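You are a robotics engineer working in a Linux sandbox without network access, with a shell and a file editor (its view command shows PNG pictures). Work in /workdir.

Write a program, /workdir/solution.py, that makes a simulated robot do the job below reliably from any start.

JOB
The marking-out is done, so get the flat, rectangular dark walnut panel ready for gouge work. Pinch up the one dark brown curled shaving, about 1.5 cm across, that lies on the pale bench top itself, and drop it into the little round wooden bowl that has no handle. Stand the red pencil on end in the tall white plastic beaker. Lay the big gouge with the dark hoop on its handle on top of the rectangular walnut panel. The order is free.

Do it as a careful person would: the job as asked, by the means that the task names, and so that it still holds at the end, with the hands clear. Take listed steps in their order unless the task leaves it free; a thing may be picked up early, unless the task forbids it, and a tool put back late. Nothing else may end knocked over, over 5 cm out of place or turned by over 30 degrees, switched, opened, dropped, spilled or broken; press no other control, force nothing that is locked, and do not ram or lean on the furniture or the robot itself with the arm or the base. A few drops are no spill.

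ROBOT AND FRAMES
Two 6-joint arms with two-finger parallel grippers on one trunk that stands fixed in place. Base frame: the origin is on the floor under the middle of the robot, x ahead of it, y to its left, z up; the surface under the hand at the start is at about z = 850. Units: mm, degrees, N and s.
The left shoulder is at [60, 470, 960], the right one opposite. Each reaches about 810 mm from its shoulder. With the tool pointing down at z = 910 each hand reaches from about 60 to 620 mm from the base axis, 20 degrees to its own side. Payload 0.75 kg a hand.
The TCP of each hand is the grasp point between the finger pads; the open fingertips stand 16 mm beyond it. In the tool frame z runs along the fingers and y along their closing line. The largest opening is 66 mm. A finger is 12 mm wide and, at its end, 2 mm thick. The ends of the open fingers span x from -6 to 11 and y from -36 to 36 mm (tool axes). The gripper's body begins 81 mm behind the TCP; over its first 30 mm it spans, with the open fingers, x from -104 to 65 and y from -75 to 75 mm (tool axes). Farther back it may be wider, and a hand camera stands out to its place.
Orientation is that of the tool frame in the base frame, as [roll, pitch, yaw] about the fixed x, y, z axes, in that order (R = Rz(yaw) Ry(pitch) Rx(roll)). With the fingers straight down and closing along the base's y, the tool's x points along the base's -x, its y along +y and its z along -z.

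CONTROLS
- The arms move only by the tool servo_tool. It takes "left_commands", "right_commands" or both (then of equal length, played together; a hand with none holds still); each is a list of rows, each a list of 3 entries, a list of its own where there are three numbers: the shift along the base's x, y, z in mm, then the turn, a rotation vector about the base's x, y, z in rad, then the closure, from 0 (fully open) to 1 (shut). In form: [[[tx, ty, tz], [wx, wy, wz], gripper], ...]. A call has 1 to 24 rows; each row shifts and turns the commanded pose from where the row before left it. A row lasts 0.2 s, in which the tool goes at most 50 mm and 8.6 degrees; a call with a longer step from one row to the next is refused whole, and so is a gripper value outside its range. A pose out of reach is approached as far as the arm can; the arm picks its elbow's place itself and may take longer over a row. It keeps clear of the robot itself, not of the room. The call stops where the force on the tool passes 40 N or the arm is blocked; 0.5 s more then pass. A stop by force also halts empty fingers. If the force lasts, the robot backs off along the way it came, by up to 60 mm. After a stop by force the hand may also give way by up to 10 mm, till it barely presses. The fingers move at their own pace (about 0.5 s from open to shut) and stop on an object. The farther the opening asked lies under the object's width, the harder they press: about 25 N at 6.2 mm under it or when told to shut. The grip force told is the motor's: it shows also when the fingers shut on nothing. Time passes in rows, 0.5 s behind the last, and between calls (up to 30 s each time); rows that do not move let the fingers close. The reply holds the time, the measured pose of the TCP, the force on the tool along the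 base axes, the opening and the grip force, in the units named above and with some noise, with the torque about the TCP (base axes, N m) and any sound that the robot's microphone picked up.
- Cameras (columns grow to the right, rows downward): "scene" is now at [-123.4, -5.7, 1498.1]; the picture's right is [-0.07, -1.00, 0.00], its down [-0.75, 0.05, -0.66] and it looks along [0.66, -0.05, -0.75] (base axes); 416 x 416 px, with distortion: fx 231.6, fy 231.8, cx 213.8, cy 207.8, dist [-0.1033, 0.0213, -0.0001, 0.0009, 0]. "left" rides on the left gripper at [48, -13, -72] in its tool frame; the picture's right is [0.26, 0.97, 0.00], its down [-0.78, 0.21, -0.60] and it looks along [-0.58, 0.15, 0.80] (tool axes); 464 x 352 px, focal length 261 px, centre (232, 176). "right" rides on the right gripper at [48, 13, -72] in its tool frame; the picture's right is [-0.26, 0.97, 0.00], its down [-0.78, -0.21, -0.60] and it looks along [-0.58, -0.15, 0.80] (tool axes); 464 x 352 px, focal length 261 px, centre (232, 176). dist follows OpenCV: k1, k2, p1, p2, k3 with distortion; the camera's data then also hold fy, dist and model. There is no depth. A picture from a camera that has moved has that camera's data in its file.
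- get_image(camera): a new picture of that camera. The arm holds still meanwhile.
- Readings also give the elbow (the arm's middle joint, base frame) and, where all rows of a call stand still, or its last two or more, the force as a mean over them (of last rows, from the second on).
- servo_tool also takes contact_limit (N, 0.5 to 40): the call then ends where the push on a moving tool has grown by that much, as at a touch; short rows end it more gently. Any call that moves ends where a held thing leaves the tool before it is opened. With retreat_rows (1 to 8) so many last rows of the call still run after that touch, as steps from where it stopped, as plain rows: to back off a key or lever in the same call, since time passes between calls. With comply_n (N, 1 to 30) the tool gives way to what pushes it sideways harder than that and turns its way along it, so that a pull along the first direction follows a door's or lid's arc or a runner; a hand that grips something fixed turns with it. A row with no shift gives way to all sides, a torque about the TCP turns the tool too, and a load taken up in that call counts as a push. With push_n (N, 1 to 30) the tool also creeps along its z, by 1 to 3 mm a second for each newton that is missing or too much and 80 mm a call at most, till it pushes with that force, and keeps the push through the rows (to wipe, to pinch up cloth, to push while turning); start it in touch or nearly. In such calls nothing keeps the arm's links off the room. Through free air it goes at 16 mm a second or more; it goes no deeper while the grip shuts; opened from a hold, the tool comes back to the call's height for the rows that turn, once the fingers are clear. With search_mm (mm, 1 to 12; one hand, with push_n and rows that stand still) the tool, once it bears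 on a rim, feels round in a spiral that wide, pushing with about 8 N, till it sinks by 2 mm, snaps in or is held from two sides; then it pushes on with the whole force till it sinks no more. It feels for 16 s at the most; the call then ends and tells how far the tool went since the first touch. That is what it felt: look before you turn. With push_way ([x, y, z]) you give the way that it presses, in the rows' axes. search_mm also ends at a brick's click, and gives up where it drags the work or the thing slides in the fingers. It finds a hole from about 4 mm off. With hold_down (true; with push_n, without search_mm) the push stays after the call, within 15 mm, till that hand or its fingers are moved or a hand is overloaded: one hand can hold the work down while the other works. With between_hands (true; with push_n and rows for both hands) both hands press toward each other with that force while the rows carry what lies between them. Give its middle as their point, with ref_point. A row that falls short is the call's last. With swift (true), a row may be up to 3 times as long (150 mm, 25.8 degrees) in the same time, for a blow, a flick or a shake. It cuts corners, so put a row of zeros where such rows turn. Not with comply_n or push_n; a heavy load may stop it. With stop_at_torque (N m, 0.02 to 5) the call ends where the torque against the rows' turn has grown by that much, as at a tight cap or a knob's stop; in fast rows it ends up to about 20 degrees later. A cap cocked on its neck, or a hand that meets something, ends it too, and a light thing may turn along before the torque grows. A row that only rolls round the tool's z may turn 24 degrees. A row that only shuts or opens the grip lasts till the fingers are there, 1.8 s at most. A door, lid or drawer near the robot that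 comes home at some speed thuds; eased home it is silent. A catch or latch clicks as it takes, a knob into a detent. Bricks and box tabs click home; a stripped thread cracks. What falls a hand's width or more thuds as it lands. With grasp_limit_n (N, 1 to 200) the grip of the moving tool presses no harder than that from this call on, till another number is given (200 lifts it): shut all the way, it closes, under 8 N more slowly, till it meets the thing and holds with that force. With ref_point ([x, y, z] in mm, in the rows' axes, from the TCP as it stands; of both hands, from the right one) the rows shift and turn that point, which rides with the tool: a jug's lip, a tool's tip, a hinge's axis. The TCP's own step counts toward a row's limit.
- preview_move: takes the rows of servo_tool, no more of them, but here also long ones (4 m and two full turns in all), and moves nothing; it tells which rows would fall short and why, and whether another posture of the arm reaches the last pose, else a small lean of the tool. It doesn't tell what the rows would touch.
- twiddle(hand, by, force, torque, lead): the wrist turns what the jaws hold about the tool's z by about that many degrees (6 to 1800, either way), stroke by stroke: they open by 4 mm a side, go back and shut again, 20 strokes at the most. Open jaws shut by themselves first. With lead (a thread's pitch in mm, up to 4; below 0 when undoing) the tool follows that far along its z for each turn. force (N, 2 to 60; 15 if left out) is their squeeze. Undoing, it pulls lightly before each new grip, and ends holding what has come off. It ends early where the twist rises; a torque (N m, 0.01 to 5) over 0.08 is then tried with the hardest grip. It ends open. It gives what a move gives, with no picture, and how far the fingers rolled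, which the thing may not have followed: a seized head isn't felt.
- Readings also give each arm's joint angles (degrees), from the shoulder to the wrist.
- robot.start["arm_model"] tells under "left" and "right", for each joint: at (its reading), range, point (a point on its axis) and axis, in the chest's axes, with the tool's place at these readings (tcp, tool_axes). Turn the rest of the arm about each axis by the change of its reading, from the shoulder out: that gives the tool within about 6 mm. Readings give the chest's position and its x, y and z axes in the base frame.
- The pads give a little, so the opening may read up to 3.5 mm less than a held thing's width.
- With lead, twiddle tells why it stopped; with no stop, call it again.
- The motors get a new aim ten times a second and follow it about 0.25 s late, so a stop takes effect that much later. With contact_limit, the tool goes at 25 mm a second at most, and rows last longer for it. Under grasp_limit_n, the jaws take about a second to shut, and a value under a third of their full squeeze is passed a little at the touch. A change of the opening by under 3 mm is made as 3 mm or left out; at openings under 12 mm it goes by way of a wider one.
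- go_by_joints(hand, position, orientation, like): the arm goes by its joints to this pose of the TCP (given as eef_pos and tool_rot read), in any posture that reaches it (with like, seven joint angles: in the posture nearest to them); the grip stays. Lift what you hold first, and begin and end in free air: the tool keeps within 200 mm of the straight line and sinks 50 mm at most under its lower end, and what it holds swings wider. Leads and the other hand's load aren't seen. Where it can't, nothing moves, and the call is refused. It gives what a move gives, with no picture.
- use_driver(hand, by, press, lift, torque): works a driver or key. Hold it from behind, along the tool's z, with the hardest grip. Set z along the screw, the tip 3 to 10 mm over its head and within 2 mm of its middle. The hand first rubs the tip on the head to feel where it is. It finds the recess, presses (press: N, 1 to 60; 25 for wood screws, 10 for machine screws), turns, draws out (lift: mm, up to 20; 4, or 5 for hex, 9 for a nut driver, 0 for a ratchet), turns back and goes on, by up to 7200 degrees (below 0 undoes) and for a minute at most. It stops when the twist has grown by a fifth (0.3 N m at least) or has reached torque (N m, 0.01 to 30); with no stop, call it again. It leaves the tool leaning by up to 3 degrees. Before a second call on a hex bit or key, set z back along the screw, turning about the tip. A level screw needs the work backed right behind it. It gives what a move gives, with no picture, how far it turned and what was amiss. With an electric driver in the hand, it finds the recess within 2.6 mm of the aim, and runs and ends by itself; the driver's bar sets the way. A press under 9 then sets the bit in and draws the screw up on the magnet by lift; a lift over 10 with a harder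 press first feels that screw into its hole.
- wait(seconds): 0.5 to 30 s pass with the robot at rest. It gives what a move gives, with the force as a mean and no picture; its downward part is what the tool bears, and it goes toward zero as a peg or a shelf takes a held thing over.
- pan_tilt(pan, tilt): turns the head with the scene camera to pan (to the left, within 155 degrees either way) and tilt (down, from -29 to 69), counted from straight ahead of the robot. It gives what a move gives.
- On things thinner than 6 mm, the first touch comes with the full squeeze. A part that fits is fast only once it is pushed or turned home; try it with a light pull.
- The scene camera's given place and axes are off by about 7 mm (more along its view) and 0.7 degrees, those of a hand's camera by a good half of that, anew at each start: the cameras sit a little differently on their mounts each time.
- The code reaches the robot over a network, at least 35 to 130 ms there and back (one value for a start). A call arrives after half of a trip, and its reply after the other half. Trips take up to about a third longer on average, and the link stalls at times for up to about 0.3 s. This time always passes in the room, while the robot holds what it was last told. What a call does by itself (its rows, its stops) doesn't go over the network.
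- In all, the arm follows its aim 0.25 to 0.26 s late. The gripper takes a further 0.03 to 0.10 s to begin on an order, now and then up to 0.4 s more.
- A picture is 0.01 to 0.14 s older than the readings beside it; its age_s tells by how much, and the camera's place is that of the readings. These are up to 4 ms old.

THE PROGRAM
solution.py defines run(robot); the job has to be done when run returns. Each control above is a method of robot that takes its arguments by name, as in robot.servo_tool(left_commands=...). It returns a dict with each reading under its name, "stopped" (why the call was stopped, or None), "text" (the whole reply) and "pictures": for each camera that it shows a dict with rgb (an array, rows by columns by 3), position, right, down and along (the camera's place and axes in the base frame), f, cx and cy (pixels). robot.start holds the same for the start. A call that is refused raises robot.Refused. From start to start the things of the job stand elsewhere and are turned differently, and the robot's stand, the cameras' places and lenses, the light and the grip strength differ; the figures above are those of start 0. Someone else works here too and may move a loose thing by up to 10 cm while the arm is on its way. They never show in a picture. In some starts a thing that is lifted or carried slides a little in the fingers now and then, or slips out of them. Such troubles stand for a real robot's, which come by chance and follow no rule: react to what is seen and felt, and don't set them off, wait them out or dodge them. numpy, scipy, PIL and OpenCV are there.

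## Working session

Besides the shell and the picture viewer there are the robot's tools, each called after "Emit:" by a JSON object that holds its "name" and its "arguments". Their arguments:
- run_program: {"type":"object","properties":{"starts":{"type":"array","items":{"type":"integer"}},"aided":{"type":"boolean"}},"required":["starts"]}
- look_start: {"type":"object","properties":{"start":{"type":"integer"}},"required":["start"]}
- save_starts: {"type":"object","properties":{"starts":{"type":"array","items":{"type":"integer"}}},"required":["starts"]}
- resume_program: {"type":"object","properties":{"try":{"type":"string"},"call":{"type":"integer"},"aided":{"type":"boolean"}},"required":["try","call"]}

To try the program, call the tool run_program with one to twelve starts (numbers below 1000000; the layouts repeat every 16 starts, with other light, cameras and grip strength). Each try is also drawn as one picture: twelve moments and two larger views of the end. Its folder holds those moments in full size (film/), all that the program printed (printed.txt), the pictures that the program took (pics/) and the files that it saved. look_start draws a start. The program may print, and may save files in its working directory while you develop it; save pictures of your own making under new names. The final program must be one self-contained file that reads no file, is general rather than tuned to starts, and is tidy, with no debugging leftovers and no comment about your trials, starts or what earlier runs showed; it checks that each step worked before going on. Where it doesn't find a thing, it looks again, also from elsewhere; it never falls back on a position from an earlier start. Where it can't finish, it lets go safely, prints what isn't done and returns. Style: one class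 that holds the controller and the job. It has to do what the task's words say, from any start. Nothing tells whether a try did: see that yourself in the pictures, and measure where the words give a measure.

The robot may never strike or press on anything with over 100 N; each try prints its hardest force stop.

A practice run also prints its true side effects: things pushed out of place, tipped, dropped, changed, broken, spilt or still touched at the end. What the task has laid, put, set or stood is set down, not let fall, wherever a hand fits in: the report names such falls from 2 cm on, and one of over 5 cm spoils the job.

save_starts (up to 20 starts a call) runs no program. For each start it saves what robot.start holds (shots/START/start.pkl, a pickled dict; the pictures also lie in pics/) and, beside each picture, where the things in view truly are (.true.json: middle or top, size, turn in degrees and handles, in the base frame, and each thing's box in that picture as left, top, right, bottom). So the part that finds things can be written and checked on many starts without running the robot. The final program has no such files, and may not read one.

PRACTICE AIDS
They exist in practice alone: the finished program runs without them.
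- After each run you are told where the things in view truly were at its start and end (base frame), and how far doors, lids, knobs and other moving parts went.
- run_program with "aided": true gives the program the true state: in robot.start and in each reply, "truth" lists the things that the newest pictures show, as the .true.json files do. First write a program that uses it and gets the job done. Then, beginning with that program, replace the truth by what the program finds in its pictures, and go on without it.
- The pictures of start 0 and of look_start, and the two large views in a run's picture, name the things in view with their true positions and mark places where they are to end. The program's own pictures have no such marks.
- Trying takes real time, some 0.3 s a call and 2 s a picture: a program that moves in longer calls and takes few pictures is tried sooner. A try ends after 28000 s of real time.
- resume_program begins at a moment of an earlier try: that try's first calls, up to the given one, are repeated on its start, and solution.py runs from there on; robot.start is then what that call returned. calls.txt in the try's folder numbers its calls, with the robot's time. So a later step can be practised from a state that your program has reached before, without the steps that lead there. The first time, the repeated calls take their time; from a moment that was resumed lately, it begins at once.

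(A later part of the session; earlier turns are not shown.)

```bash
cd /workdir && sed -n 420,830p solution.py
```

```text
        return view.position + ray * (view.position[2] - BENCH) / max(-ray[2], 0.4)

    def fit_errors(self, arm):
        """Finds the joints' and the camera mount's errors with which all the pictures agree."""
        spread = np.r_[np.multiply([0.01, 0.7, 0.7, 2.5, 2.5, 2.5], DEG), [3.0] * 3, [0.4 * DEG] * 3]
        corners = self.finger_outlines(WIDEST, 1)[:, 1:3]

        def on_bench(joints, rays, errors):
            position, axes = self.camera_pose(arm, joints, errors)
            rays = rays @ axes.T
            return position[:2] + rays[:, :2] * (BENCH - position[2]) / rays[:, 2:]

        def misfit(scaled):
            errors = scaled * spread
            lens, lens_axes = self.mount(arm, errors)
            tips = self.to_pixels(arm.views[0], (corners - lens) @ lens_axes) - arm.tips
            gaps = [(on_bench(*a, errors) - on_bench(*b, errors)).ravel() for a, b in arm.ties]
            return np.concatenate([np.tile(scaled / 3, 9), np.tile(tips.ravel(), 4)] + gaps)

        scaled = np.clip(arm.errors / spread, -4.9, 4.9)
        for loss in ("soft_l1", "cauchy"):
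            scaled = least_squares(misfit, scaled, bounds=(-5, 5), loss=loss, f_scale=1.5, max_nfev=25).x
        arm.errors = scaled * spread
        for view in arm.views:
            self.correct_view(view)

    def learn_from(self, view, search=14):
        """Adds a view with open fingers to its arm's calibration."""
        arm = view.arm
        centre = self.aim_point(view)
        for old in sorted(arm.views, key=lambda v: np.linalg.norm(self.aim_point(v) - centre))[:3]:
            self.tie_views(view, old, search)
        arm.views.append(view)
        del arm.views[4:-16], arm.ties[6:-30]
        self.fit_errors(arm)

    # ------------------------------------------------------------------ finding things

    def colours(self, view):
        """How well each pixel fits each of the things' colours, from 0 to 1."""
        light, red, yellow = np.moveaxis(view.tones, -1, 0)
        cool = -(red + yellow)
        walnut = ramp(red, 0.06, 0.13) * ramp(light, -0.15, -0.35) * ramp(yellow, 0.25, 0.15)
        if view.arm:
            paint, like_paint = ramp(red - yellow, 0.16, 0.28), np.zeros_like(red)
        else:                                # from the head, the pencil is as faint as a strip of walnut
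            narrow = cv2.morphologyEx(red, cv2.MORPH_TOPHAT, np.ones((7, 7), np.uint8))
            paint, like_paint = ramp(np.minimum(narrow, red + 0.04 - yellow), 0.02, 0.1), walnut
        bluish = ramp(cool, 0.14, 0.26) * ramp(light, -0.8, -0.5)
        glaring = ramp(blur(view.rgb, 0.6).min(axis=2), 233, 247)
        return {
            "walnut": walnut,
            "amber": ramp(yellow, 0.1, 0.27) * ramp(red, 0.05, 0.15),
            "steel": ramp(cool - 0.1 * light, 0.0, 0.12) * ramp(light, -0.2, -0.45),
            "red": paint * ramp(light, -1.7, -1.4),
            "reddish": like_paint,
            "dark": ramp(light, -0.6, -1.05),
            "hollow": ramp(light, -0.5, -0.85) * ramp(red, 0.01, 0.06) * ramp(yellow, 0.2, 0.14),
            "bluish": bluish,
            "white": np.maximum(bluish, glaring / 2)}

    def match(self, view, colours, patches, centre, reach, yaws, step):
        """Slides and turns a pattern over a view; gives the best fit, place and yaw, and the share seen."""
        size = int(max(np.hypot(abs(x) + a, abs(y) + b) + r for _, _, x, y, a, b, r in patches) / step) + 1
        half = (np.ceil(np.asarray(reach) / step) + size) * step
        maps = {}
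        for name in {patch[0] for patch in patches}:
            drawn, shown, points = self.plan_view(view, colours[name.split()[-1]], centre, half, step)
            maps[name] = (-2 * drawn if name.startswith("not") else 2 * drawn - 1) * shown
        inner = np.s_[size:-size, size:-size]
        grid = np.dstack(np.meshgrid(*[np.arange(-size, size + 1) * step] * 2))
        best = None
        for yaw in yaws:
            u, v = np.moveaxis(grid @ turn(2, yaw)[:2, :2], -1, 0)
            kernels = dict.fromkeys(maps, 0)
            for name, weight, x, y, half_x, half_y, rounding in patches:
                edge = corner_distance(abs(u - x) - half_x, abs(v - y) - half_y) - rounding
                kernels[name] += weight * ramp(edge, step / 2, -step / 2).astype(np.float32)
            body = sum(kernel for name, kernel in kernels.items() if not name.startswith("not"))
            fit = sum(cv2.filter2D(maps[name], -1, kernels[name]) for name in maps)[inner] / body.sum()
            row, col = np.unravel_index(fit.argmax(), fit.shape)
            if best is None or fit[row, col] > best.fit:
                seen = (shown[row:row + 2 * size + 1, col:col + 2 * size + 1] * body).sum() / body.sum()
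                best = Record(fit=fit[row, col], place=points[inner][row, col], yaw=yaw, seen=seen)
        return best

    def locate(self, view, name, near=None, reach=130, floor=BENCH, least_seen=0.6):
        """Where a view shows a thing (its place on the floor it stands on, and its yaw), or None."""
        height, angles, patches = LOOKS[name]
        colours = self.colours(view)
        centre, reach = (WORK_CENTRE, WORK_HALF) if near is None else (near[:2], reach)
        found = self.match(view, colours, patches, np.append(centre, floor + height), reach,
                           np.multiply(angles, DEG), 3.0)
        yaws = found.yaw + (np.linspace(-4, 4, 11) * DEG if len(angles) > 1 else np.zeros(1))
        found = self.match(view, colours, patches, found.place, 7, yaws, 1.0)
        found.place[2] = floor
        if name == "pencil" and found.place[0] > CLUTTER_FRONT:      # red tools stand there
            return None
        return found if found.seen > least_seen and found.fit > LEAST_FIT[name] * found.seen else None

    def locate_shavings(self, view):
        """Small, longish, dark brown things on the bench, each with how much it is like the shaving.
        It stands out as darker than the bench round it or, in another thing's shade, as redder."""
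        tones, shown, points = self.plan_view(view, view.tones, self.aim_point(view) + 2 * UP, 210, 0.7)
        light, red, yellow = np.moveaxis(tones, -1, 0)
        ground = cv2.medianBlur(np.uint8(ramp(light, -2, 0.55) * 255), 25) / 100 - 2
        redder = 4.5 * cv2.morphologyEx(np.float32(red), cv2.MORPH_TOPHAT, disc(13)) * ramp(light, -0.3, -0.6)
        from_panel, from_pencil = [self.level_gap(name, points) if name in self.things else np.inf
                                   for name in ("panel", "pencil")]
        bench = shown & (ground > -0.95) & (abs(red + yellow) < 0.2) & (from_pencil > 10)
        found = (self.streaks(ground - light, bench, 10, red, shown, points)
                 + self.streaks(redder * (from_panel > 1.5), bench | (from_panel < 7), 5.5, red, shown, points))
        return sorted(found, key=lambda thing: -thing.fit)

    def streaks(self, contrast, plain, widest, red, shown, points):
        """The shaving-like marks that stand out alone in a map's plain parts."""
        found, rim = [], 11
        bare = plain & (abs(contrast) < 0.27)
        count, labels, stats, _ = cv2.connectedComponentsWithStats(np.uint8((contrast > 0.27) & shown))
        for label in range(1, count):
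            left, top, width, height, area = stats[label]
            if not 20 < area < 450 or min(left, top) < rim:
                continue
            window = np.s_[top - rim:top + height + rim, left - rim:left + width + rim]
            blob = labels[window] == label
            away = cv2.distanceTransform(np.uint8(~blob), cv2.DIST_L2, 3)
            alone = bare[window][(away > 3) & (away < rim)].mean()
            strength = np.percentile(contrast[window][blob], 85)
            core = blob & (contrast[window] > strength / 2)
            spots = points[window][core]
            spread, directions = np.linalg.eigh(np.cov(spots[:, :2].T))
            width, length = np.sqrt(12 * abs(spread))
            redness = np.median(red[window][core]) - np.median(red[window][away > 3])
            fit = (ramp(alone, 0.75, 0.98) ** 2 * ramp(strength, 0.25, 0.5) * ramp(width, widest, widest / 2)
                   * ramp(redness, 0, 0.05) * ramp(redness, 0.35, 0.2) * ramp(length, 5, 11) * ramp(length, 26, 20)
                   * ramp(self.gaps(spots.mean(axis=0), ("shaving",)), -12, 4))
            if fit > 0.15 and shown[window][away < 4].all():
                found.append(Record(place=np.append(spots.mean(axis=0)[:2], BENCH),
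                                    yaw=np.arctan2(*directions[::-1, 1]), fit=fit))
        return found

    def shows_shaving_in_bowl(self, view):
        """Whether a thin streak that is redder and less yellow than the wood lies in the bowl."""
        step, centre = 0.4, self.things["bowl"].place + SOLIDS["bowl"][3] * UP
        tones, shown, points = self.plan_view(view, view.tones, centre, 32, step)
        inside = shown & (np.linalg.norm(points - centre, axis=-1) < 23)
        hue = blur(tones[..., 1] - tones[..., 2], 1.5)
        streak = cv2.morphologyEx(np.where(inside, hue, hue.max()), cv2.MORPH_TOPHAT, disc(15)) * inside
        streak *= np.minimum(np.exp(tones[..., 0] - np.percentile(tones[inside, 0], 75)), 1)
        _, labels = cv2.connectedComponents(np.uint8(streak > 0.045))
        return np.bincount(labels.ravel(), (streak * (labels > 0)).ravel()).max() * step ** 2 > 0.6

    def shows_pencil_in_beaker(self, view):
        """Whether something red shows within the beaker's rim."""
        centre = self.things["beaker"].place + SOLIDS["beaker"][3] * UP
        tones, shown, points = self.plan_view(view, view.tones, centre, 44, 1.0)
        inside = shown & (np.linalg.norm(points - centre, axis=-1) < 41)
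        redness = tones[..., 1] - np.median(tones[inside, 1])
        return (inside & (redness > 0.2) & (tones[..., 0] < -0.25)).sum() > 25

    def locate_held_pencil(self, view, arm):
        """The held pencil's balls, swung round the pinch to where the head's view shows them."""
        foot, top = self.pencil_ends(arm.load)
        way = (foot - top) / np.linalg.norm(foot - top)
        pinch = top + way * ((TIP - top) @ way)
        swing, aside = choices(np.arange(-70, 71, 1.5) * DEG, np.arange(-30, 31, 2))
        ways = turn(1, swing) @ way
        starts = pinch + aside[:, None] * np.cross(ways, [0, 1, 0])
        points = starts[:, None] + np.linspace(25, 115, 24)[:, None] * ways[:, None]
        position, axes = self.pose(arm)
        offset = self.offsets.get("beaker", self.scene_shift)
        red, shown = self.sample(view, self.colours(view)["red"], position - offset + points @ axes.T)
        fit = ((red - 0.4) * shown).mean(axis=1) / 0.6 - abs(swing) / 5
        spin = turn(1, swing[fit.argmax()] if fit.max() > 0.2 else 0)
        return pinch + (arm.load.balls[:, :3] - pinch) @ spin.T
    # ------------------------------------------------------------------ planning

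    def balls(self, arm, joints, opening, load=None):
        """Centres and radii of balls that cover the fingers, the hand, the arm and its load."""
        position, axes, elbow, wrist = self.forward(arm, joints)
        outline = self.finger_outlines(opening + 4, 62)
        share = np.linspace(0, 1, 6)[:, None, None, None]
        fingers = (outline[:, 1:3] + share * (outline[:, [0, 3]] - outline[:, 1:3])).reshape(-1, 3)
        roots = [[15, side * (opening / 2 + 18), -60, 18] for side in (-1, 1)]
        carried = np.zeros((0, 4)) if load is None else load.balls
        local = np.vstack([np.column_stack([fingers, np.full(FINGER_BALLS, 2.0)]), roots, HAND_BALLS, carried])
        hand = position[..., None, :] + local[:, :3] @ np.swapaxes(axes, -1, -2)
        share = np.linspace(0, 0.85, 7)[:, None]
        links = [elbow[..., None, :] + share * (end - elbow)[..., None, :] for end in (wrist, arm.shoulder)]
        return np.concatenate([hand] + links, axis=-2), np.concatenate([local[:, 3], np.full(14, 34.0)])

    def level_gap(self, name, points):
        """How far points lie outside a thing's outline, seen from above."""
        thing, (half_x, half_y, rounding, _) = self.things[name], SOLIDS[name]
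        x, y, _ = np.moveaxis((points - thing.place) @ turn(2, thing.yaw), -1, 0)
        return corner_distance(abs(x) - half_x, abs(y) - half_y) - rounding

    def gap_between(self, name, other, shift=np.zeros(3)):
        """How far a thing lies from another one, or would if that were shifted."""
        thing, (half_x, half_y, rounding, _) = self.things[name], SOLIDS[name]
        body = np.column_stack(choices(np.linspace(-half_x, half_x, 21), np.linspace(-half_y, half_y, 13), [0]))
        points = thing.place + body @ turn(2, -thing.yaw) - shift[..., None, :]
        return self.level_gap(other, points).min(axis=-1) - rounding

    def gaps(self, points, ignore=()):
        """How far points lie from the things, and from the clutter behind them."""
        far = CLUTTER_FRONT
        for thing in self.things.values():
            far = np.maximum(far, thing.place[0] + 65 - np.maximum(abs(points[..., 1] - thing.place[1]) - 170, 0))
        gap = corner_distance(far - points[..., 0], points[..., 2] - BENCH - CLUTTER_HEIGHT)
        for name, thing in self.things.items():
            if name not in ignore:
                aside = self.level_gap(name, points)
                if "inside " + name in ignore:
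                    aside = abs(aside + 1.5) - 1.5
                gap = np.minimum(gap, corner_distance(aside, points[..., 2] - thing.place[2] - SOLIDS[name][3]))
        return gap

    def clearance(self, arm, joints, opening, load=None, ignore=()):
        """How far an arm keeps from everything. Ignoring "bench" lets only its fingers go there."""
        centres, radii = self.balls(arm, joints, opening, load)
        height = centres[..., 2] - BENCH
        if "bench" in ignore:
            height[..., :FINGER_BALLS] = np.inf
        other_arm = centres[..., 1] * np.sign(arm.shoulder[1]) + PARK[1] - 90
        things = self.gaps(centres, ignore + ((load.name,) if load else ()))
        return (np.minimum.reduce([height, other_arm, things]) - radii).min(axis=-1)

    @staticmethod
    def strain(arm, joints):
        """A cost for awkward postures; infinite for those that the arm cannot hold."""
        margin = np.minimum(joints - arm.limits[0], arm.limits[1] - joints).min(axis=-1) / DEG
        bend, wrist = (joints[..., 2] - arm.kink) / DEG, joints[..., 4] / DEG
        cost = ramp(margin, 20, 0) ** 2 + 3 * ramp(bend, 46, 22) ** 2 + 2 * ramp(wrist, 45, 15) ** 2
        return np.where((margin > 4) & (bend > 24) & (wrist > 16), cost, np.inf)

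    def cost(self, arm, position, axes, opening, least, load=None, ignore=()):
        """What poses cost in strain and nearness; infinite where the clearance is under least."""
        joints = self.inverse(arm, position, axes)
        cost = self.strain(arm, joints)
        fine = np.isfinite(cost)
        gap = self.clearance(arm, joints[fine], opening, load, ignore)
        cost[fine] += np.where(gap >= least, 3 * ramp(gap, least + 22, least) ** 2, np.inf)
        return cost

    def route(self, arm, goal):
        """Postures that lead to the goal by straight joint moves, well clear of everything."""
        def gaps(joints):
            return self.clearance(arm, joints, arm.opening, arm.load)

        ends = np.array([self.joints(arm), goal])
        tightest = gaps(ends).min()
        if gaps(np.linspace(*ends, 60)).min() >= min(35, tightest - 2):
            return [goal]
        position, axes = self.forward(arm, ends)[:2]
        nodes = [ends]
        for rise, back in product((30, 70, 140, 220), (0, 0.6)):
            inward = (arm.shoulder - position) * [1, 1, 0]
            inward *= back * rise / np.linalg.norm(inward, axis=1, keepdims=True)
            nodes.append(self.inverse(arm, position + rise * UP + inward, axes))
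        spare = ends[0] + self.random.random((300, 1)) * (ends[1] - ends[0])
        spare += self.random.normal(size=(300, 6)) * np.array([15, 20, 20, 20, 20, 20]) * DEG
        nodes = np.vstack(nodes + [spare])
        fine = np.isfinite(self.strain(arm, nodes)) & (gaps(nodes) > min(35, tightest))
        fine[:2] = True
        nodes = nodes[fine][:40]
        costs = np.zeros((len(nodes),) * 2)
        for i, node in enumerate(nodes[:-1]):
            gap = gaps(np.linspace(node, nodes[i + 1:], 36))
            length = np.linalg.norm((nodes[i + 1:] - node) * [3, 3, 2, 1, 1, 0.5], axis=1) + 0.15
            costs[i, i + 1:] = np.where(gap.min(axis=0) >= min(12, tightest - 2),
                                        length * (1 + 30 * (ramp(gap, 35, 0) ** 2).mean(axis=0)), 0)
        total, before = dijkstra(costs, directed=False, indices=0, return_predecessors=True)
        if np.isinf(total[1]):
            raise RuntimeError("no clear way for the %s arm" % arm.name)
        way = [1]
        while before[way[0]] > 0:
            way.insert(0, before[way[0]])
        return nodes[way]

    def plan_look(self, arm, target, distance, slant=None):
        """A posture whose camera shows the target; slant asks for a yaw (from outward) and a pitch."""
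        outward = np.arctan2(*(target - arm.shoulder)[1::-1])
        yaw, pitch, roll, further = choices(np.arange(-165, 180, 15) * DEG, np.arange(-30, 36, 10) * DEG,
                                            np.array([-15, 0, 15]) * DEG, [0, 40, 90, 150])
        axes = tool_axes(outward + yaw, pitch, roll)
        shut = arm.opening < WIDEST - 10
        sight = axes @ arm.lens_axes @ [0, -0.42 if shut else -0.27, 1]
        sight /= np.linalg.norm(sight, axis=1, keepdims=True)
        position = target - sight * (distance + further)[:, None] - axes @ arm.lens
        cost = self.cost(arm, position, axes, arm.opening, 25 if arm.tips is not None else 55, arm.load)
        cost += further / 60 + 4 * abs(roll)
        if slant:
            cost += 3 * abs(yaw - slant[0] * DEG) + 8 * abs(pitch - slant[1] * DEG)
        else:
            moved = np.nan_to_num(self.inverse(arm, position, axes) - self.joints(arm))
            cost += 12 * (1 + sight[:, 2]) + 0.4 * np.linalg.norm(moved, axis=1)
        best = cost.argmin()
        return self.inverse(arm, position[best], axes[best]) if np.isfinite(cost[best]) else None

    def pick_cost(self, arm, name, position, axes, opening):
        """What it costs to hover over these grasps with open fingers, take hold and lift."""
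        own = ("bench", name) + (("panel",) if self.things[name].place[2] > BENCH else ())
        return (self.cost(arm, position, axes, opening, 3, ignore=own)
                + self.cost(arm, position - HOVER * axes[..., 2], axes, WIDEST, 4, ignore=own) / 2
                + self.cost(arm, position + LIFT * UP, axes, opening, 4, ignore=own) / 2)

    @staticmethod
    def cheapest(cost, position, axes, **more):
        best = cost.argmin()
        return Record(cost=cost[best], position=position[best], axes=axes[best],
                      **{key: value[best] for key, value in more.items()})

    @staticmethod
    def straddle(thing, along, axis_height, axes, opening):
        """TCPs from which fingers that reach down to a long thing's floor close on its axis,
        and how deep between the fingers the axis then lies."""
        sag = abs(axes[:, 2, 1]) * (opening / 2 + 2) + abs(axes[:, 2, 0]) * TIP_HALF_WIDTH
        depth = (axis_height - sag) / -axes[:, 2, 2]
        point = thing.place + np.multiply.outer(along, heading(thing.yaw)) + axis_height * UP
        return point - axes @ TIP + axes[..., 2] * depth[:, None], depth

    @staticmethod
    def as_load(name, thing, position, axes):
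        """A thing as it lies, in the frame of the tool that takes it."""
        half, _, radius, top = SOLIDS[name]
        points = thing.place + top / 2 * UP + np.linspace(-half, half, 11)[:, None] * heading(thing.yaw)
        return Record(name=name, balls=np.column_stack([(points - position) @ axes, np.full(11, radius)]),
                      foot=(thing.place - position) @ axes, axes=turn(2, -thing.yaw) @ axes)

    def laying(self, arm, load, places, yaws):
        """The poses that lay a load at these places, the same side up as before, and their costs."""
        axes = turn(2, yaws) @ load.axes
        position = places - axes @ load.foot
        own = ("bench", load.name) + (("panel",) if np.max(places[..., 2]) > BENCH else ())
        cost = (self.cost(arm, position, axes, OPENINGS[load.name], 8, ignore=own)
                + self.cost(arm, position + LIFT * UP, axes, OPENINGS[load.name], 10, load) / 2
                + self.cost(arm, position - HOVER * axes[..., 2], axes, OPENINGS[load.name], 8, ignore=own) / 2)
        return cost, position, axes

    def plan_shaving_grasp(self, arm, shaving):
        flip, skew, pitch, along = choices([0, np.pi], np.arange(-90, 90, 15) * DEG,
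                                           np.arange(-20, 21, 10) * DEG, [0, -3, 3])
        axes = tool_axes(shaving.yaw + flip + skew, pitch)
        position = self.straddle(shaving, along, 2, axes, 0)[0]
        cost = self.pick_cost(arm, "shaving", position, axes, OPENINGS["shaving"])
        cost += 5 * abs(skew) + 6 * skew ** 2 + 8 * abs(pitch) + abs(along)
        cost += 0.3 * abs(np.nan_to_num(self.inverse(arm, position, axes)[:, 5]))
        return self.cheapest(cost, position, axes)

    def plan_drop(self, arm):
        """The pose with the fingertips in the bowl's mouth."""
        bowl = self.things["bowl"].place
        yaw, pitch = choices(np.arange(-90, 91, 15) * DEG, np.arange(-30, 11, 10) * DEG)
        axes = tool_axes(np.arctan2(*(bowl - arm.shoulder)[1::-1]) + yaw, pitch)
        position = bowl + DROP_HEIGHT * UP - axes @ TIP
        cost = (self.cost(arm, position, axes, RELEASE, 4, ignore=("inside bowl", "shaving", "bench"))
                + self.cost(arm, position + LIFT * UP, axes, RELEASE, 10, ignore=("shaving",)))
        return self.cheapest(cost + 0.5 * abs(yaw) + 6 * abs(pitch), position, axes)

    @staticmethod
    def pencil_ends(load):
        """The held pencil's ends in the tool frame, the one that is farther from the fingers first."""
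        return sorted(load.balls[[0, -1], :3], key=lambda end: -np.linalg.norm(end))

    def plan_insertion(self, arm, load):
        """The pose that stands the held pencil on the beaker's floor, side-on to the head's camera."""
        foot, top = self.pencil_ends(load)
        angle = np.arctan2(*(foot - top)[::2])
        yaw, lean = choices(np.arange(0, 360, 10) * DEG, np.array([4, 7, 10]) * DEG)
        axes = tool_axes(yaw, lean - angle)
        position = self.things["beaker"].place + PENCIL_FOOT * UP - axes @ foot
        cost = (self.cost(arm, position, axes, RELEASE, 3, ignore=("inside beaker", "pencil"))
                + self.cost(arm, position + OVER_RIM * UP, axes, 8, 12, load))
        sight = position + OVER_RIM * UP - self.robot.start["pictures"]["scene"]["position"]
        cost += 3 * ramp(abs((sight * axes[..., 1]).sum(axis=1)) / np.linalg.norm(sight, axis=1), 0.6, 0.35)
        return self.cheapest(cost, position, axes)

    def plan_pencil_grasp(self, arm, pencil, insertions=None):
        """A slanting grasp near one end, from which the pencil can be stood in the beaker."""
        insertions = {} if insertions is None else insertions
        end, pitch = choices([1, -1], np.array([25, 30, 35, 40, 45]) * DEG)
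        axes = tool_axes(pencil.yaw + np.pi * (end < 0), pitch)
        position = self.straddle(pencil, end * PENCIL_GRIP, 4, axes, 0)[0]
        cost = self.pick_cost(arm, "pencil", position, axes, OPENINGS["pencil"]) + 5 * abs(pitch - 33 * DEG)
        for i in np.flatnonzero(np.isfinite(cost)):
            if (arm.name, pitch[i]) not in insertions:
                load = self.as_load("pencil", pencil, position[i], axes[i])
                insertions[arm.name, pitch[i]] = self.plan_insertion(arm, load).cost
            cost[i] += insertions[arm.name, pitch[i]]
        return self.cheapest(cost, position, axes)

    def plan_middle_grasp(self, arm, pencil):
        """An upright grasp, to move the pencil on the bench."""
        flip, pitch, roll, along = choices([0, np.pi], np.arange(-40, 41, 10) * DEG,
                                           np.array([-8, 0, 8]) * DEG, np.arange(-60, 61, 20))
        axes = tool_axes(pencil.yaw + flip, pitch, roll)
        position = self.straddle(pencil, along, 4, axes, OPENINGS["pencil"])[0]
        cost = self.pick_cost(arm, "pencil", position, axes, OPENINGS["pencil"])
        cost += 3 * abs(pitch) + 20 * abs(roll) + abs(along) / 40
        cost += 0.3 * abs(np.nan_to_num(self.inverse(arm, position, axes)[:, 5]))
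        return self.cheapest(cost, position, axes)

    def plan_better_place(self, arm, load, view):
        """The pose that lays the pencil on bare bench where it can be taken by its end."""
        pencil = self.things["pencil"]
        x, y, spin = choices(np.arange(-40, 121, 40), np.arange(-240, 241, 40), np.arange(-90, 91, 15) * DEG)
        places = np.column_stack([pencil.place[0] + x, pencil.place[1] + y, np.full(len(x), BENCH)])
        yaws = pencil.yaw + spin
        line = places[:, None] + np.linspace(-100, 100, 21)[:, None] * heading(yaws)[:, None]
        light, shown = self.sample(view, view.tones[..., 0], line - self.scene_shift)
```

```bash
cd /workdir && sed -n 830,1180p solution.py
```

```text
        light, shown = self.sample(view, view.tones[..., 0], line - self.scene_shift)
        bare = (shown & (light > -0.45)).mean(axis=1) > 0.9
        nearer_edge = line[..., 0].min(axis=1) < pencil.place[0] - 100 * abs(np.cos(pencil.yaw))
        room = self.gaps(line, ("pencil", "bench")).min(axis=1)
        cost, position, axes = self.laying(arm, load, places, yaws)
        cost += np.hypot(x, y) / 100 + abs(spin) / 2 + 4 * ramp(room, 45, 12) ** 2
        cost += 1.5 * ramp(places[:, 0], 340, 260)
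        cost[~bare | nearer_edge | (room < 12)] = np.inf
        total, insertions = np.full(len(cost), np.inf), {}
        for i in np.argsort(cost)[:np.isfinite(cost).sum()]:
            if cost[i] > total.min():
                break
            there = Record(place=places[i], yaw=yaws[i])
            grasps = [self.plan_pencil_grasp(each, there, insertions) for each in self.arms.values()]
            total[i] = cost[i] + 2 * min(grasp.cost for grasp in grasps)
        return self.cheapest(total, position, axes, place=places, yaw=yaws)

    def plan_laying(self, arm, load):
        """The pose that lays the held gouge along the panel."""
        panel = self.things["panel"]
        flip, skew, aside = choices([0, np.pi], np.arange(-30, 31, 10) * DEG, [0, -15, 15])
        places = panel.place + SOLIDS["panel"][3] * UP + aside[:, None] * heading(panel.yaw + np.pi / 2)
        yaws = panel.yaw + flip + skew
        cost, position, axes = self.laying(arm, load, places, yaws)
        cost += 2 * skew ** 2 + abs(aside) / 10 + 0.2 * abs(wrap(yaws - self.things["gouge"].yaw))
        return self.cheapest(cost, position, axes, place=places, yaw=yaws)

    def plan_gouge_grasp(self, arm, gouge):
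        """A grasp round the handle near the balance point, slanting no more than the reach needs."""
        flip, pitch, roll, along = choices([0, np.pi], np.arange(-45, 46, 5) * DEG,
                                           np.arange(-30, 31, 5) * DEG, GOUGE_GRIP - np.arange(-24, 61, 12))
        axes = tool_axes(gouge.yaw + flip, pitch, roll)
        position, depth = self.straddle(gouge, along, HANDLE_AXIS, axes, OPENINGS["gouge"])
        cost = self.pick_cost(arm, "gouge", position, axes, OPENINGS["gouge"]) + 10 * ramp(depth, 12, -7) ** 2
        cost += 2 * pitch ** 2 + 2 * np.minimum(pitch, 0) ** 2 + 8 * roll ** 2 + abs(GOUGE_GRIP - along) / 12
        total = np.full(len(cost), np.inf)
        for i in np.argsort(cost):
            if cost[i] >= total.min():
                break
            total[i] = cost[i] + self.plan_laying(arm, self.as_load("gouge", gouge, position[i], axes[i])).cost
        return self.cheapest(total, position, axes)

    def plan_raking(self, arm, name):
        """The pose with the shut fingertips behind a hemmed-in thing, and their way into the open.
        The gouge's handle stands higher than the panel, so for that they start at the panel's height."""
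        thing, (half, _, radius, _) = self.things[name], SOLIDS[name]
        middle = thing.place + (GOUGE_GRIP * heading(thing.yaw) + SOLIDS["panel"][3] * UP) * (name == "gouge")
        angle, flip, lean, pitch, slack = choices(
            np.arange(0, 360, 15) * DEG, [1, -1], np.array([0, 15, 25, 32]) * DEG, np.array([0, -12, 12]) * DEG,
            [0.5, 1.5, 2.5])
        way, lengthwise = heading(thing.yaw + angle), abs(np.cos(angle))
        axes = tool_axes(thing.yaw + angle + flip * np.pi / 2, pitch, flip * lean)
        behind = radius + slack + min(half, 8) * lengthwise
        position, own = middle - behind[:, None] * way + UP - axes @ TIP, ("bench", name)
        cost = (self.cost(arm, position, axes, 0, -5, ignore=own) * 4
                + self.cost(arm, position - HOVER * axes[..., 2], axes, WIDEST, 3, ignore=own)
                + self.cost(arm, position + RAKE * way, axes, 0, 0, ignore=own))
        cost += half * lengthwise ** 2 + 15 * abs(pitch) - slack
        gaps = [self.gap_between(name, other, -RAKE * way) for other in self.things if other != name]
        cost += 10 * ramp(np.min(gaps, axis=0), 35, 10)
        return self.cheapest(np.where(np.min(gaps, axis=0) > 10, cost, np.inf), position, axes, way=way)

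    # ------------------------------------------------------------------ moving

    def send(self, arm, rows, **options):
        """Plays rows of shifts and turns. A stop ends the present attempt."""
        for first in range(0, len(rows), 24):
            commands = [[list(shift), list(spin), arm.closure] for shift, spin in rows[first:first + 24]]
            self.reading = self.robot.servo_tool(**{arm.name + "_commands": commands}, **options)
            stopped = self.reading["stopped"]
            for each in self.arms.values():
                each.opening = self.reading[each.name + "_width"]
                if stopped and (each is arm or each.name + " hand" in stopped):
                    each.command = self.read_pose(each.name)
            if stopped:
                raise RuntimeError(stopped)

    def grip(self, arm, opening, force=FULL_FORCE):
        arm.closure = 1 - opening / WIDEST
        self.send(arm, [((0, 0, 0), (0, 0, 0))] * 3, grasp_limit_n=force)

    def command(self, arm, postures, may_reverse=True):
        """Commands each posture in turn, leading every joint by its lag in the way that it moves;
        gives by how much each joint then falls short."""
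        rows, last = [], self.joints(arm)
        for posture in postures:
            moving = (abs(posture - last) > 0.4 * JOINT_PLAY) & may_reverse
            arm.rising, last = np.where(moving, posture > last, arm.rising), np.where(moving, posture, last)
            aim = posture + np.where(arm.rising, arm.lags[1], arm.lags[0])
            position, axes = self.forward(arm, aim - arm.errors[:6])[:2]
            shift, spin = position - arm.command[0], Rotation.from_matrix(axes @ arm.command[1].T).as_rotvec()
            count = int(max(np.linalg.norm(shift) / 49, np.linalg.norm(spin) / (8.4 * DEG))) + 1
            rows += [((shift / count).tolist(), (spin / count).tolist())] * count
            arm.command = position, axes
        self.send(arm, rows)
        return postures[-1] - self.joints(arm)

    def glide(self, arm, path, pace):
        """Follows a path of postures through free air with a soft start and end, and learns the lags."""
        if np.isnan(path).any():
            raise RuntimeError("the way leads out of the %s arm's reach" % arm.name)
        position, axes = self.forward(arm, path)[:2]
        spin = Rotation.from_matrix(axes[1:] @ np.swapaxes(axes[:-1], 1, 2)).magnitude()
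        spin = np.maximum(spin, 0.7 * abs(np.diff(path, axis=0)).max(axis=1))
        steps = np.maximum(np.linalg.norm(np.diff(position, axis=0), axis=1), 5 * spin / DEG) / pace
        along = np.append(0, np.cumsum(steps + 1e-6))
        calls = int(along[-1] / 14) + 1
        share = np.linspace(0, 1, int(1.5 * along[-1] / calls) + 3)[1:]
        for call in range(calls):
            due = (call + share ** 2 * (3 - 2 * share)) / calls * along[-1]
            rose = arm.rising
            short = self.command(arm, np.column_stack([np.interp(due, along, q) for q in path.T]))
            arm.lags += np.clip(short, -DEG, DEG) * [~(arm.rising & ~rose), ~(rose & ~arm.rising)]
            arm.lags.sort(axis=0)

    def straight_path(self, arm, position, axes):
        here, turned = self.pose(arm)
        share = np.linspace(0, 1, 40)[:, None]
        spins = Rotation.from_rotvec(share * Rotation.from_matrix(axes @ turned.T).as_rotvec())
        return self.inverse(arm, here + share * (position - here), spins.as_matrix() @ turned)

    def shift(self, arm, position, axes, pace=CAREFUL):
        """Moves the tool in a straight line; gives by how much the fingertips miss their place."""
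        self.glide(arm, self.straight_path(arm, position, axes), pace)
        here, turned = self.pose(arm)
        return np.linalg.norm(position - here + (axes - turned) @ TIP)

    def travel(self, arm, goal, pace=FAST):
        """Takes an arm to a posture, with the other arm out of its way."""
        self.park(self.other(arm))
        self.follow_route(arm, goal, pace)

    def other(self, arm):
        return self.arms["right" if arm.name == "left" else "left"]

    def follow_route(self, arm, goal, pace=FAST):
        for posture in self.route(arm, goal):
            self.glide(arm, np.linspace(self.joints(arm), posture, 30), pace)

    @staticmethod
    def parking_place(arm):
        return PARK * [1, np.sign(arm.shoulder[1]), 1]

    def park(self, arm):
        if np.linalg.norm(self.pose(arm)[0] - self.parking_place(arm)) > 40:
            self.follow_route(arm, self.inverse(arm, self.parking_place(arm), FINGERS_DOWN))

    def home(self, arm):
        """Sends an arm by its joints to its parking place, from which its commands are then counted."""
        self.reading = self.robot.go_by_joints(
            hand=arm.name, position=self.parking_place(arm).tolist(), orientation=[180, 0, 180],
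            like=self.reading[arm.name + "_joint angles"])
        arm.command = self.parking_place(arm), FINGERS_DOWN

    def touch_down(self, arm, position, axes, above=6.0, beyond=7.0):
        """Lowers the tool in small steps from above a pose until it meets something, then eases off."""
        for _ in range(3):
            self.shift(arm, position + (above + 12) * UP, axes, SLOW)
            from_above = self.pose(arm)[0][2] > position[2] + above + 3      # else friction feels like a touch
            if self.shift(arm, position + above * UP, axes, CREEP) < 3.5 and from_above:
                break
        levels = [self.pose(arm)[0][2] - position[2]]
        for level in np.arange(above, -beyond, -STEP) - STEP:
            self.command(arm, [self.inverse(arm, position + level * UP, axes)], may_reverse=False)
            levels.append(self.pose(arm)[0][2] - position[2])
            stalled = len(levels) > 2 and levels[-3] - levels[-1] < STEP and levels[-2] - levels[-1] < STEP / 3
            if stalled and levels[-1] - level > TOUCH_LAG * (1 + 3 * ramp(levels[-1], 1.5, 5.5)):
                eased = self.inverse(arm, position + (levels[-1] + EASE) * UP, axes)
                self.command(arm, [eased], may_reverse=False)
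                return

    # ------------------------------------------------------------------ keeping track of things

    @staticmethod
    def apart(name, one, other):
        """How far a thing has shifted and turned between two sightings, as a length."""
        spin = wrap(one.yaw - other.yaw, 2 * np.pi if name == "gouge" else np.pi)
        return np.linalg.norm((one.place - other.place)[:2]) + abs(spin) * max(SOLIDS[name][0] / 2, 25)

    def forget(self, name):
        self.from_head.pop(name, None)
        return self.things.pop(name, None)

    def survey(self, names=None):
        """Looks from the head where things are, or whether the known ones have moved; names those it sees."""
        view, seen = self.scene_view(), []
        for name in names or [name for name in LOOKS if name in self.things]:
            old, last = self.things.get(name), self.from_head.get(name)
            offset = self.offsets.get(name, self.scene_shift)
            found = (self.locate(view, name, old.place - offset, 150, old.place[2], least_seen=0.45) if old
                     else self.locate(view, name))
            if not found:
                continue
            seen.append(name)
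            moved = self.apart(name, found, last) if last else np.inf
            if moved < 5 and old.by_hand and found.seen > 0.8:
                self.offsets[name] = (old.place - found.place) * [1, 1, 0]
                self.align_head(np.median(list(self.offsets.values()), axis=0))
            elif moved > 5 + 60 * (1 - found.seen):
                self.from_head[name] = found
                still = old and self.locate(view, name, old.place - offset, 3, old.place[2], least_seen=0.3)
                if not still or still.fit < found.fit - 0.05:
                    self.things[name] = Record(place=found.place + offset, yaw=found.yaw, by_hand=None)
        return seen

    def align_head(self, shift):
        """Corrects the places that only the head has given by what the hands have found."""
        for name, thing in self.things.items():
            if not thing.by_hand and name not in self.offsets:
                thing.place = thing.place + shift - self.scene_shift
        self.scene_shift = shift

    def floor_under(self, name, thing):
        """The height of a long thing's underside where it is taken; it may lie partly on the panel."""
        half = SOLIDS[name][0] + 10
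        balance, grip = (GOUGE_BALANCE, GOUGE_GRIP) if name == "gouge" else (0, 0)
        along = np.linspace(-half, half, 45)
        borne = along[self.level_gap("panel", thing.place + np.outer(along, heading(thing.yaw))) < 0]
        if len(borne) < 3:
            return BENCH
        edge = np.clip(balance, borne[0], borne[-1])
        low_end = half * np.sign(balance - edge)
        return BENCH + SOLIDS["panel"][3] * ((low_end - grip) / (low_end - edge) if low_end else 1)

    def sight(self, arm, name, reach=130, least_seen=0.6):
        """Takes a picture from the hand and notes where it shows a thing; gives the view if it does."""
        view, old = self.hand_view(arm), self.things.get(name)
        if name == "shaving":                # a faint mark counts only where the shaving is expected
            found = next((mark for mark in self.locate_shavings(view)
                          if self.apart(name, mark, old) < (reach if mark.fit > LIKENESS else 14)), None)
        else:
            near = old.place if old else self.aim_point(view)
            found = self.locate(view, name, near, reach, near[2], least_seen)
        if found and name in ("gouge", "pencil") and "panel" in self.things:
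            floor = self.floor_under(name, found)
            if abs(floor - found.place[2]) > 3:
                found = self.locate(view, name, found.place, 25, floor, least_seen)
        if found:
            self.things[name] = Record(place=found.place, yaw=found.yaw, by_hand=arm.name)
            if not self.offsets and name in self.from_head and self.apart(name, found, self.from_head[name]) < 45:
                self.align_head((found.place - self.from_head[name].place) * [1, 1, 0])
        return found and view

    def look_at(self, arm, target, distance=LOOK_DISTANCE, slant=None):
        """Points the hand's camera at a place, if the arm can."""
        posture = self.plan_look(arm, target, distance, slant)
        if posture is not None:
            self.travel(arm, posture)
        return posture is not None

    def calibrate(self, arm):
        """Learns an arm's errors from views of a free part of the bench from several sides."""
        if arm.tips is not None:
            return
        target = np.array([400, 0.8 * arm.shoulder[1], BENCH])
        spots = target + np.column_stack(choices([0, -40, 40], np.arange(-350, 351, 50), [0]))
        merit = np.minimum(self.gaps(spots), 110) - 0.15 * np.linalg.norm(spots - target, axis=1)
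        target = spots[merit.argmax()]
        views = []
        for slant in ((0, 15), (70, 15), (0, -20), (-70, 15)):
            if self.look_at(arm, target, slant=slant):
                views.append(self.hand_view(arm))
        if len(views) < 3:
            raise RuntimeError("the %s arm finds no room to calibrate itself" % arm.name)
        self.find_fingertips(arm, views)
        for view in views:
            self.correct_view(view)
            self.learn_from(view, search=30)

    def nearest_arm(self, place):
        return min(self.arms.values(), key=lambda arm: np.linalg.norm(place - arm.shoulder))

    @staticmethod
    def look_distance(name):
        return CLOSE_LOOK if name == "shaving" else LOOK_DISTANCE

    def proves_shaving(self, arm, place, likeness):
        """Whether close looks from two sides show the shaving at one spot, as no shadow or edge would."""
        earlier = []
        for slant in (None, (90, 30), (-90, 30)):
            if self.look_at(arm, place, CLOSE_LOOK, slant):
                marks = [mark for mark in self.locate_shavings(self.hand_view(arm)) if mark.fit > likeness]
                for mark, other in product(marks, earlier):
                    if np.linalg.norm(mark.place - other.place) < 4.5:
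                        self.things["shaving"] = Record(place=mark.place, yaw=mark.yaw, by_hand=arm.name)
                        return True
                earlier += marks
        return False

    def examine_marks(self, arm, likeness, examined):
        """Goes through the new marks in the hand's view; tells whether one of them is the shaving."""
        for mark in self.locate_shavings(self.hand_view(arm)):
            if all(np.linalg.norm(mark.place - place) > 10 for place in examined):
                examined.append(mark.place)
                if self.proves_shaving(arm, mark.place, likeness):
                    return True
        return False

    def search(self, name):
        """Looks for a thing afresh: from the head, then all over the bench with the hands' cameras."""
        old = self.forget(name)
        if name in LOOKS:
            for arm in self.arms.values():
                self.park(arm)
            if self.survey([name]) and (not old or self.apart(name, self.things[name], old) > 30):
                return
            self.things.pop(name, None)
        landmark = old or self.things.get("bowl")
        first = landmark.place if landmark else np.append(WORK_CENTRE, BENCH)
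        spots = np.column_stack(choices([330, 500], np.arange(-420, 421, 140), [BENCH]))
        spots = sorted(spots, key=lambda spot: np.linalg.norm(spot - first))
        near = self.look_distance(name)
        for distance, yaw, likeness in ((LOOK_DISTANCE, 0, LIKENESS), (near, 60, LIKENESS), (near, -60, 0.35)):
            examined = []
            for spot in [first] * bool(old) + spots:
                arm = self.nearest_arm(spot)
                self.calibrate(arm)
                if self.look_at(arm, spot + SOLIDS[name][3] * UP, distance, (yaw, 15)):
                    if self.sight(arm, name) if name in LOOKS else self.examine_marks(arm, likeness, examined):
                        return
        raise LookupError("the %s is not to be found" % name)

    def find(self, name):
        """Where a thing is, as far as is known."""
        if name not in self.things:
            self.search(name)
        return self.things[name]

    def measure(self, arm, name, distance=None, first_slant=None):
        """Finds a thing exactly with this hand's camera; gives a view that looks right at it."""
        self.calibrate(arm)
        distance = distance or self.look_distance(name)
        for slant in (first_slant, (0, 15), (60, 15), (-60, 15)):
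            for _ in range(3):
                aimed = self.find(name).place
                view = self.look_at(arm, aimed + SOLIDS[name][3] * UP, distance, slant) and self.sight(arm, name)
                if not view:
                    break
                if np.linalg.norm(self.things[name].place - aimed) < 35:
                    return view
            self.search(name)
        raise RuntimeError("the %s hand cannot see the %s" % (arm.name, name))

    # ------------------------------------------------------------------ handling things

    def hemmed_in(self, name, grasp_cost):
        return grasp_cost > CRAMPED[name] and bool(self.neighbours(name))

    def best_arm(self, name, plan):
        """The arm that can best take a thing, or else rake it free; and the least cost of a grasp."""
        thing = self.find(name)
```

```bash
cd /workdir && sed -n 1180,1489p solution.py
```

```text
        thing = self.find(name)
        costs = {key: plan(arm, thing).cost for key, arm in self.arms.items()}
        hemmed_in = self.hemmed_in(name, min(costs.values()))

        def rank(arm):
            return (hemmed_in and self.plan_raking(arm, name).cost, costs[arm.name],
                    np.linalg.norm(thing.place - arm.shoulder))

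        return min(self.arms.values(), key=rank), min(costs.values())

    def holds(self, arm):
        low, high = WIDTHS[arm.load.name]
        return low < arm.opening < high and self.reading[arm.name + "_finger_force"] > 1.5

    def check_hold(self, arm):
        if not self.holds(arm):
            raise RuntimeError("the %s is not in the fingers" % arm.load.name)

    def neighbours(self, name):
        """The other things that lie close to a thing, the closest first."""
        gaps = {other: self.gap_between(name, other) for other in LOOKS if other != name and other in self.things}
        return sorted((other for other in gaps if gaps[other] < 28), key=gaps.get)

    def rake(self, arm, name, stroke):
        """Draws a thing along the bench with the shut fingertips."""
        self.grip(arm, 0)
        self.touch_down(arm, stroke.position, stroke.axes)
        self.shift(arm, self.pose(arm)[0] + RAKE * stroke.way - UP / 2, stroke.axes, CREEP)
        self.things[name].place = self.things[name].place + RAKE * stroke.way
        self.from_head.pop(name, None)
        self.let_go(arm, 0, LIFT * UP - 8 * stroke.way)

    def hover(self, arm, name, pose):
        """Stops short of a pose and tells whether the thing and all others lie as they were expected.
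        If so, the pose is set by the thing's exact place."""
        planned, posture = dict(self.things), self.inverse(arm, pose.position - HOVER * pose.axes[:, 2], pose.axes)
        self.travel(arm, posture)
        self.survey([other for other in LOOKS if other != name and other in self.things])
        seen = self.sight(arm, name, 20, least_seen=0.25)
        if not seen or self.apart(name, self.things[name], planned[name]) > 14:
            self.measure(arm, name)
            if self.apart(name, self.things[name], planned[name]) > 6:
                return False
            self.travel(arm, posture)
        spin = turn(2, wrap(self.things[name].yaw - planned[name].yaw, np.pi))
        pose.position = self.things[name].place + spin @ (pose.position - planned[name].place)
        pose.axes = spin @ pose.axes
        return all(self.things[other] is planned[other] for other in planned if other != name)

    def approach(self, arm, name, plan):
        """Hovers over a thing, raked into the open if need be; gives the grasp."""
        for tried in range(7):
            for other in self.neighbours(name):
                if self.things[other].by_hand != arm.name:
                    self.measure(arm, other)
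            grasp = plan(arm, self.things[name])
            stroke = tried < 3 and self.hemmed_in(name, grasp.cost) and self.plan_raking(arm, name)
            if stroke and np.isfinite(stroke.cost):
                if self.hover(arm, name, stroke):
                    self.rake(arm, name, stroke)
                    self.measure(arm, name)
            elif np.isinf(grasp.cost):
                raise RuntimeError("the %s hand cannot take the %s" % (arm.name, name))
            elif self.hover(arm, name, grasp):
                return grasp
        raise RuntimeError("the %s is never where it was seen" % name)

    def pick(self, arm, name, plan):
        """Takes a thing and lifts it."""
        grasp = self.approach(arm, name, plan)
        thing, position, axes = self.things[name], grasp.position, grasp.axes
        self.grip(arm, OPENINGS[name])
        to_panel_top = BENCH + SOLIDS["panel"][3] - thing.place[2] if thing.place[2] > BENCH else 0
        self.touch_down(arm, position, axes, above=6 + max(to_panel_top, 0), beyond=25)
        thing.place[2] += min(self.pose(arm)[0][2] - position[2] + 4, 0)     # it lies lower than was thought
        self.grip(arm, *PINCHES[name])
        arm.load = self.as_load(name, thing, *self.pose(arm))
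        self.handled.add(name)
        self.placed.discard(name)
        self.check_hold(arm)
        self.shift(arm, position + LIFT * UP, axes, SLOW)
        self.check_hold(arm)

    def carry(self, arm, position, axes):
        """Takes the load to a pose: straight, and so no higher than need be, where the way is clear."""
        self.park(self.other(arm))
        path = self.straight_path(arm, position, axes)
        within_reach = np.isfinite(self.strain(arm, path)).all()
        if within_reach and self.clearance(arm, path, arm.opening, arm.load).min() > 12:
            self.glide(arm, path, CAREFUL)
        else:
            self.follow_route(arm, path[-1], CAREFUL)
        self.check_hold(arm)

    def let_go(self, arm, opening, way):
        """Opens the fingers a little, draws back along way, and opens them fully."""
        self.grip(arm, opening)
        arm.load = None
        position, axes = self.pose(arm)
        self.shift(arm, position + way, axes, SLOW)
        self.grip(arm, WIDEST)

    def lay_down(self, arm, plan):
        """Lowers the load from above its planned place until it rests there."""
        name = arm.load.name
        self.touch_down(arm, plan.position, plan.axes, above=10, beyond=12)
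        self.check_hold(arm)
        self.things[name] = Record(place=plan.place, yaw=plan.yaw, by_hand=arm.name)
        self.from_head.pop(name, None)
        self.let_go(arm, OPENINGS[name], -HOVER * plan.axes[:, 2])

    def put_back(self, arm):
        """Lays the load where it was taken."""
        thing = self.things[arm.load.name]
        axes = turn(2, thing.yaw) @ arm.load.axes
        position = thing.place - axes @ arm.load.foot
        self.carry(arm, position + LIFT * UP, axes)
        self.lay_down(arm, Record(position=position, axes=axes, place=thing.place, yaw=thing.yaw))

    def rise_clear(self, arm):
        """Lifts the hand straight up, as far as it takes to be clear of everything."""
        position, axes = self.pose(arm)
        line = position + np.arange(0, 221, 10)[:, None] * UP
        joints = self.inverse(arm, line, np.broadcast_to(axes, (len(line), 3, 3)))
        gap = np.nan_to_num(self.clearance(arm, joints, arm.opening, arm.load), nan=-np.inf)
        best = np.minimum(gap, 25).argmax()
        if best:
            self.shift(arm, line[best], axes, SLOW)

    def note_fall(self, arm):
        """Expects a lost load on the bench, under where it was held."""
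        position, axes = self.pose(arm)
        thing = self.things[arm.load.name]
        thing.place = np.append((position + axes @ arm.load.balls[:, :3].mean(axis=0))[:2], BENCH)
        self.from_head.pop(arm.load.name, None)
        arm.load = None

    def recover(self):
        """After a failed attempt: backs off, sets down whatever is held and takes the hands away."""
        for arm in self.arms.values():
            if arm.load and not self.holds(arm):
                self.note_fall(arm)
                self.grip(arm, min(max(RELEASE, arm.opening + 10), WIDEST))
            self.rise_clear(arm)
            if arm.load:
                self.put_back(arm)
            self.grip(arm, WIDEST)
            self.park(arm)
        for arm in self.arms.values():
            self.home(arm)
        self.survey()

    # ------------------------------------------------------------------ the job

    def shaving_is_in_bowl(self):
        """It is if it shows there, or if it was let go there and has not come to lie beside the bowl."""
        arm = self.nearest_arm(self.find("bowl").place)
        for slant in (None, (60, -10), (-60, -10)):
            view = self.measure(arm, "bowl", CLOSE_LOOK, slant)
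            if "shaving" not in self.handled:
                return False
            if self.shows_shaving_in_bowl(view):
                return True
            for stray in self.locate_shavings(view):
                if stray.fit > LIKENESS:
                    self.things["shaving"] = Record(place=stray.place, yaw=stray.yaw, by_hand=arm.name)
                    return False
        return "shaving" in self.placed

    def put_shaving_in_bowl(self):
        arm, _ = self.best_arm("shaving", self.plan_shaving_grasp)
        self.measure(arm, "shaving")
        self.survey()
        self.pick(arm, "shaving", self.plan_shaving_grasp)
        for _ in range(4):
            planned, drop = self.things["bowl"], self.plan_drop(arm)
            if np.isinf(drop.cost):
                break
            self.carry(arm, drop.position + 80 * UP, drop.axes)
            if self.sight(arm, "bowl") and self.apart("bowl", self.things["bowl"], planned) < 15:
                position = drop.position + self.things["bowl"].place - planned.place
                self.shift(arm, position + 20 * UP, drop.axes)
                self.shift(arm, position, drop.axes, CREEP)
                self.check_hold(arm)
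                self.let_go(arm, RELEASE, LIFT * UP)
                self.forget("shaving")
                self.placed.add("shaving")
                return
            self.measure(arm, "bowl")
        raise RuntimeError("the bowl cannot be reached")

    def pencil_is_in_beaker(self):
        arm = self.nearest_arm(self.find("beaker").place)
        return self.shows_pencil_in_beaker(self.measure(arm, "beaker"))

    def move_pencil(self):
        """Turns and shifts the pencil on the bench, to where its end can be taken."""
        arm, _ = self.best_arm("pencil", self.plan_middle_grasp)
        self.park(arm)
        view = self.scene_view()
        self.measure(arm, "pencil")
        self.pick(arm, "pencil", self.plan_middle_grasp)
        plan = self.plan_better_place(arm, arm.load, view)
        if np.isinf(plan.cost):
            raise RuntimeError("there is no better place for the pencil")
        self.carry(arm, plan.position + LIFT * UP, plan.axes)
        self.lay_down(arm, plan)

    def stand_pencil_in_beaker(self):
        self.measure(self.best_arm("pencil", self.plan_pencil_grasp)[0], "pencil")
        self.survey()
        if self.best_arm("pencil", self.plan_pencil_grasp)[1] > 5.2:
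            self.move_pencil()
            self.measure(self.best_arm("pencil", self.plan_pencil_grasp)[0], "pencil")
        arm, _ = self.best_arm("pencil", self.plan_pencil_grasp)
        self.pick(arm, "pencil", self.plan_pencil_grasp)
        for _ in range(5):
            planned, plan = self.things["beaker"], self.plan_insertion(arm, arm.load)
            if np.isinf(plan.cost):
                break
            self.carry(arm, plan.position + OVER_RIM * UP, plan.axes)
            balls = self.locate_held_pencil(self.scene_view(), arm)
            if np.linalg.norm(balls - arm.load.balls[:, :3], axis=1).max() > 9:
                arm.load.balls[:, :3] = balls
            elif not self.survey(["beaker"]) or not self.things["beaker"].by_hand:
                self.measure(arm, "beaker")
            elif self.things["beaker"] is planned:
                self.shift(arm, plan.position + 60 * UP, plan.axes)
                self.touch_down(arm, plan.position, plan.axes, above=10, beyond=7)
                self.check_hold(arm)
                self.let_go(arm, RELEASE, LIFT * UP - 15 * plan.axes[:, 2])
                self.forget("pencil")
                return
        raise RuntimeError("the pencil cannot be brought over the beaker")

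    def gouge_is_on_panel(self):
        """One that has fallen there counts only if it cannot be taken up and laid down properly."""
        self.find("panel")
        arm, _ = self.best_arm("gouge", self.plan_gouge_grasp)
        self.measure(arm, "panel")
        self.measure(arm, "gouge")
        gouge = self.things["gouge"]
        inside = self.level_gap("panel", gouge.place + np.outer([-65, 0, 55], heading(gouge.yaw))).max() < -8
        return inside and ("gouge" in self.placed or np.isinf(self.best_arm("gouge", self.plan_gouge_grasp)[1]))

    def lay_gouge_on_panel(self):
        arm, _ = self.best_arm("gouge", self.plan_gouge_grasp)
        self.calibrate(arm)
        self.survey()
        self.pick(arm, "gouge", self.plan_gouge_grasp)
        for _ in range(4):
            planned, plan = self.things["panel"], self.plan_laying(arm, arm.load)
            if np.isinf(plan.cost):
                break
            self.carry(arm, plan.position + 35 * UP, plan.axes)
            self.survey(["panel"])
            if self.apart("panel", self.things["panel"], planned) < 15:
                self.lay_down(arm, plan)
                self.placed.add("gouge")
                return
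        raise RuntimeError("the gouge cannot be brought over the panel")

    def attempt(self, is_done, do):
        """Does a step until it is seen to be done; tells whether it is."""
        for tried in range(ATTEMPTS + 1):
            try:
                if is_done():
                    return True
                if tried < ATTEMPTS:
                    do()
            except self.failures as trouble:
                print("A step failed:", trouble)
                self.troubles += 1
                self.make_safe()
                if isinstance(trouble, LookupError):
                    break
        return False

    def make_safe(self):
        """Recovers; if that fails again and again, opens the fingers where they are."""
        for _ in range(3):
            try:
                return self.recover()
            except self.failures as trouble:
                print("Backing off failed:", trouble)
        for arm in self.arms.values():
            arm.load, arm.closure = None, 0.0
            self.reading = self.robot.servo_tool(**{arm.name + "_commands": [[[0, 0, 0], [0, 0, 0], 0]] * 3})

    def set_up(self):
        """Takes the arms out of the head's view and has a first look at the bench."""
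        for arm in self.arms.values():
            self.home(arm)
        self.reading = self.robot.pan_tilt(pan=0, tilt=48)
        self.survey(LOOKS)

    def run(self):
        self.set_up()
        steps = {"the shaving is not in the bowl": (self.shaving_is_in_bowl, self.put_shaving_in_bowl),
                 "the pencil is not in the beaker": (self.pencil_is_in_beaker, self.stand_pencil_in_beaker),
                 "the gouge is not on the panel": (self.gouge_is_on_panel, self.lay_gouge_on_panel)}
        undone = [words for words, step in steps.items() if not self.attempt(*step)]
        if self.troubles:                    # a mishap may have undone an earlier step
            undone = [words for words, step in steps.items() if not self.attempt(*step)]
        self.make_safe()
        print("Not done: " + "; ".join(undone) if undone else "All done.")


def run(robot):
    BenchJob(robot).run()
```

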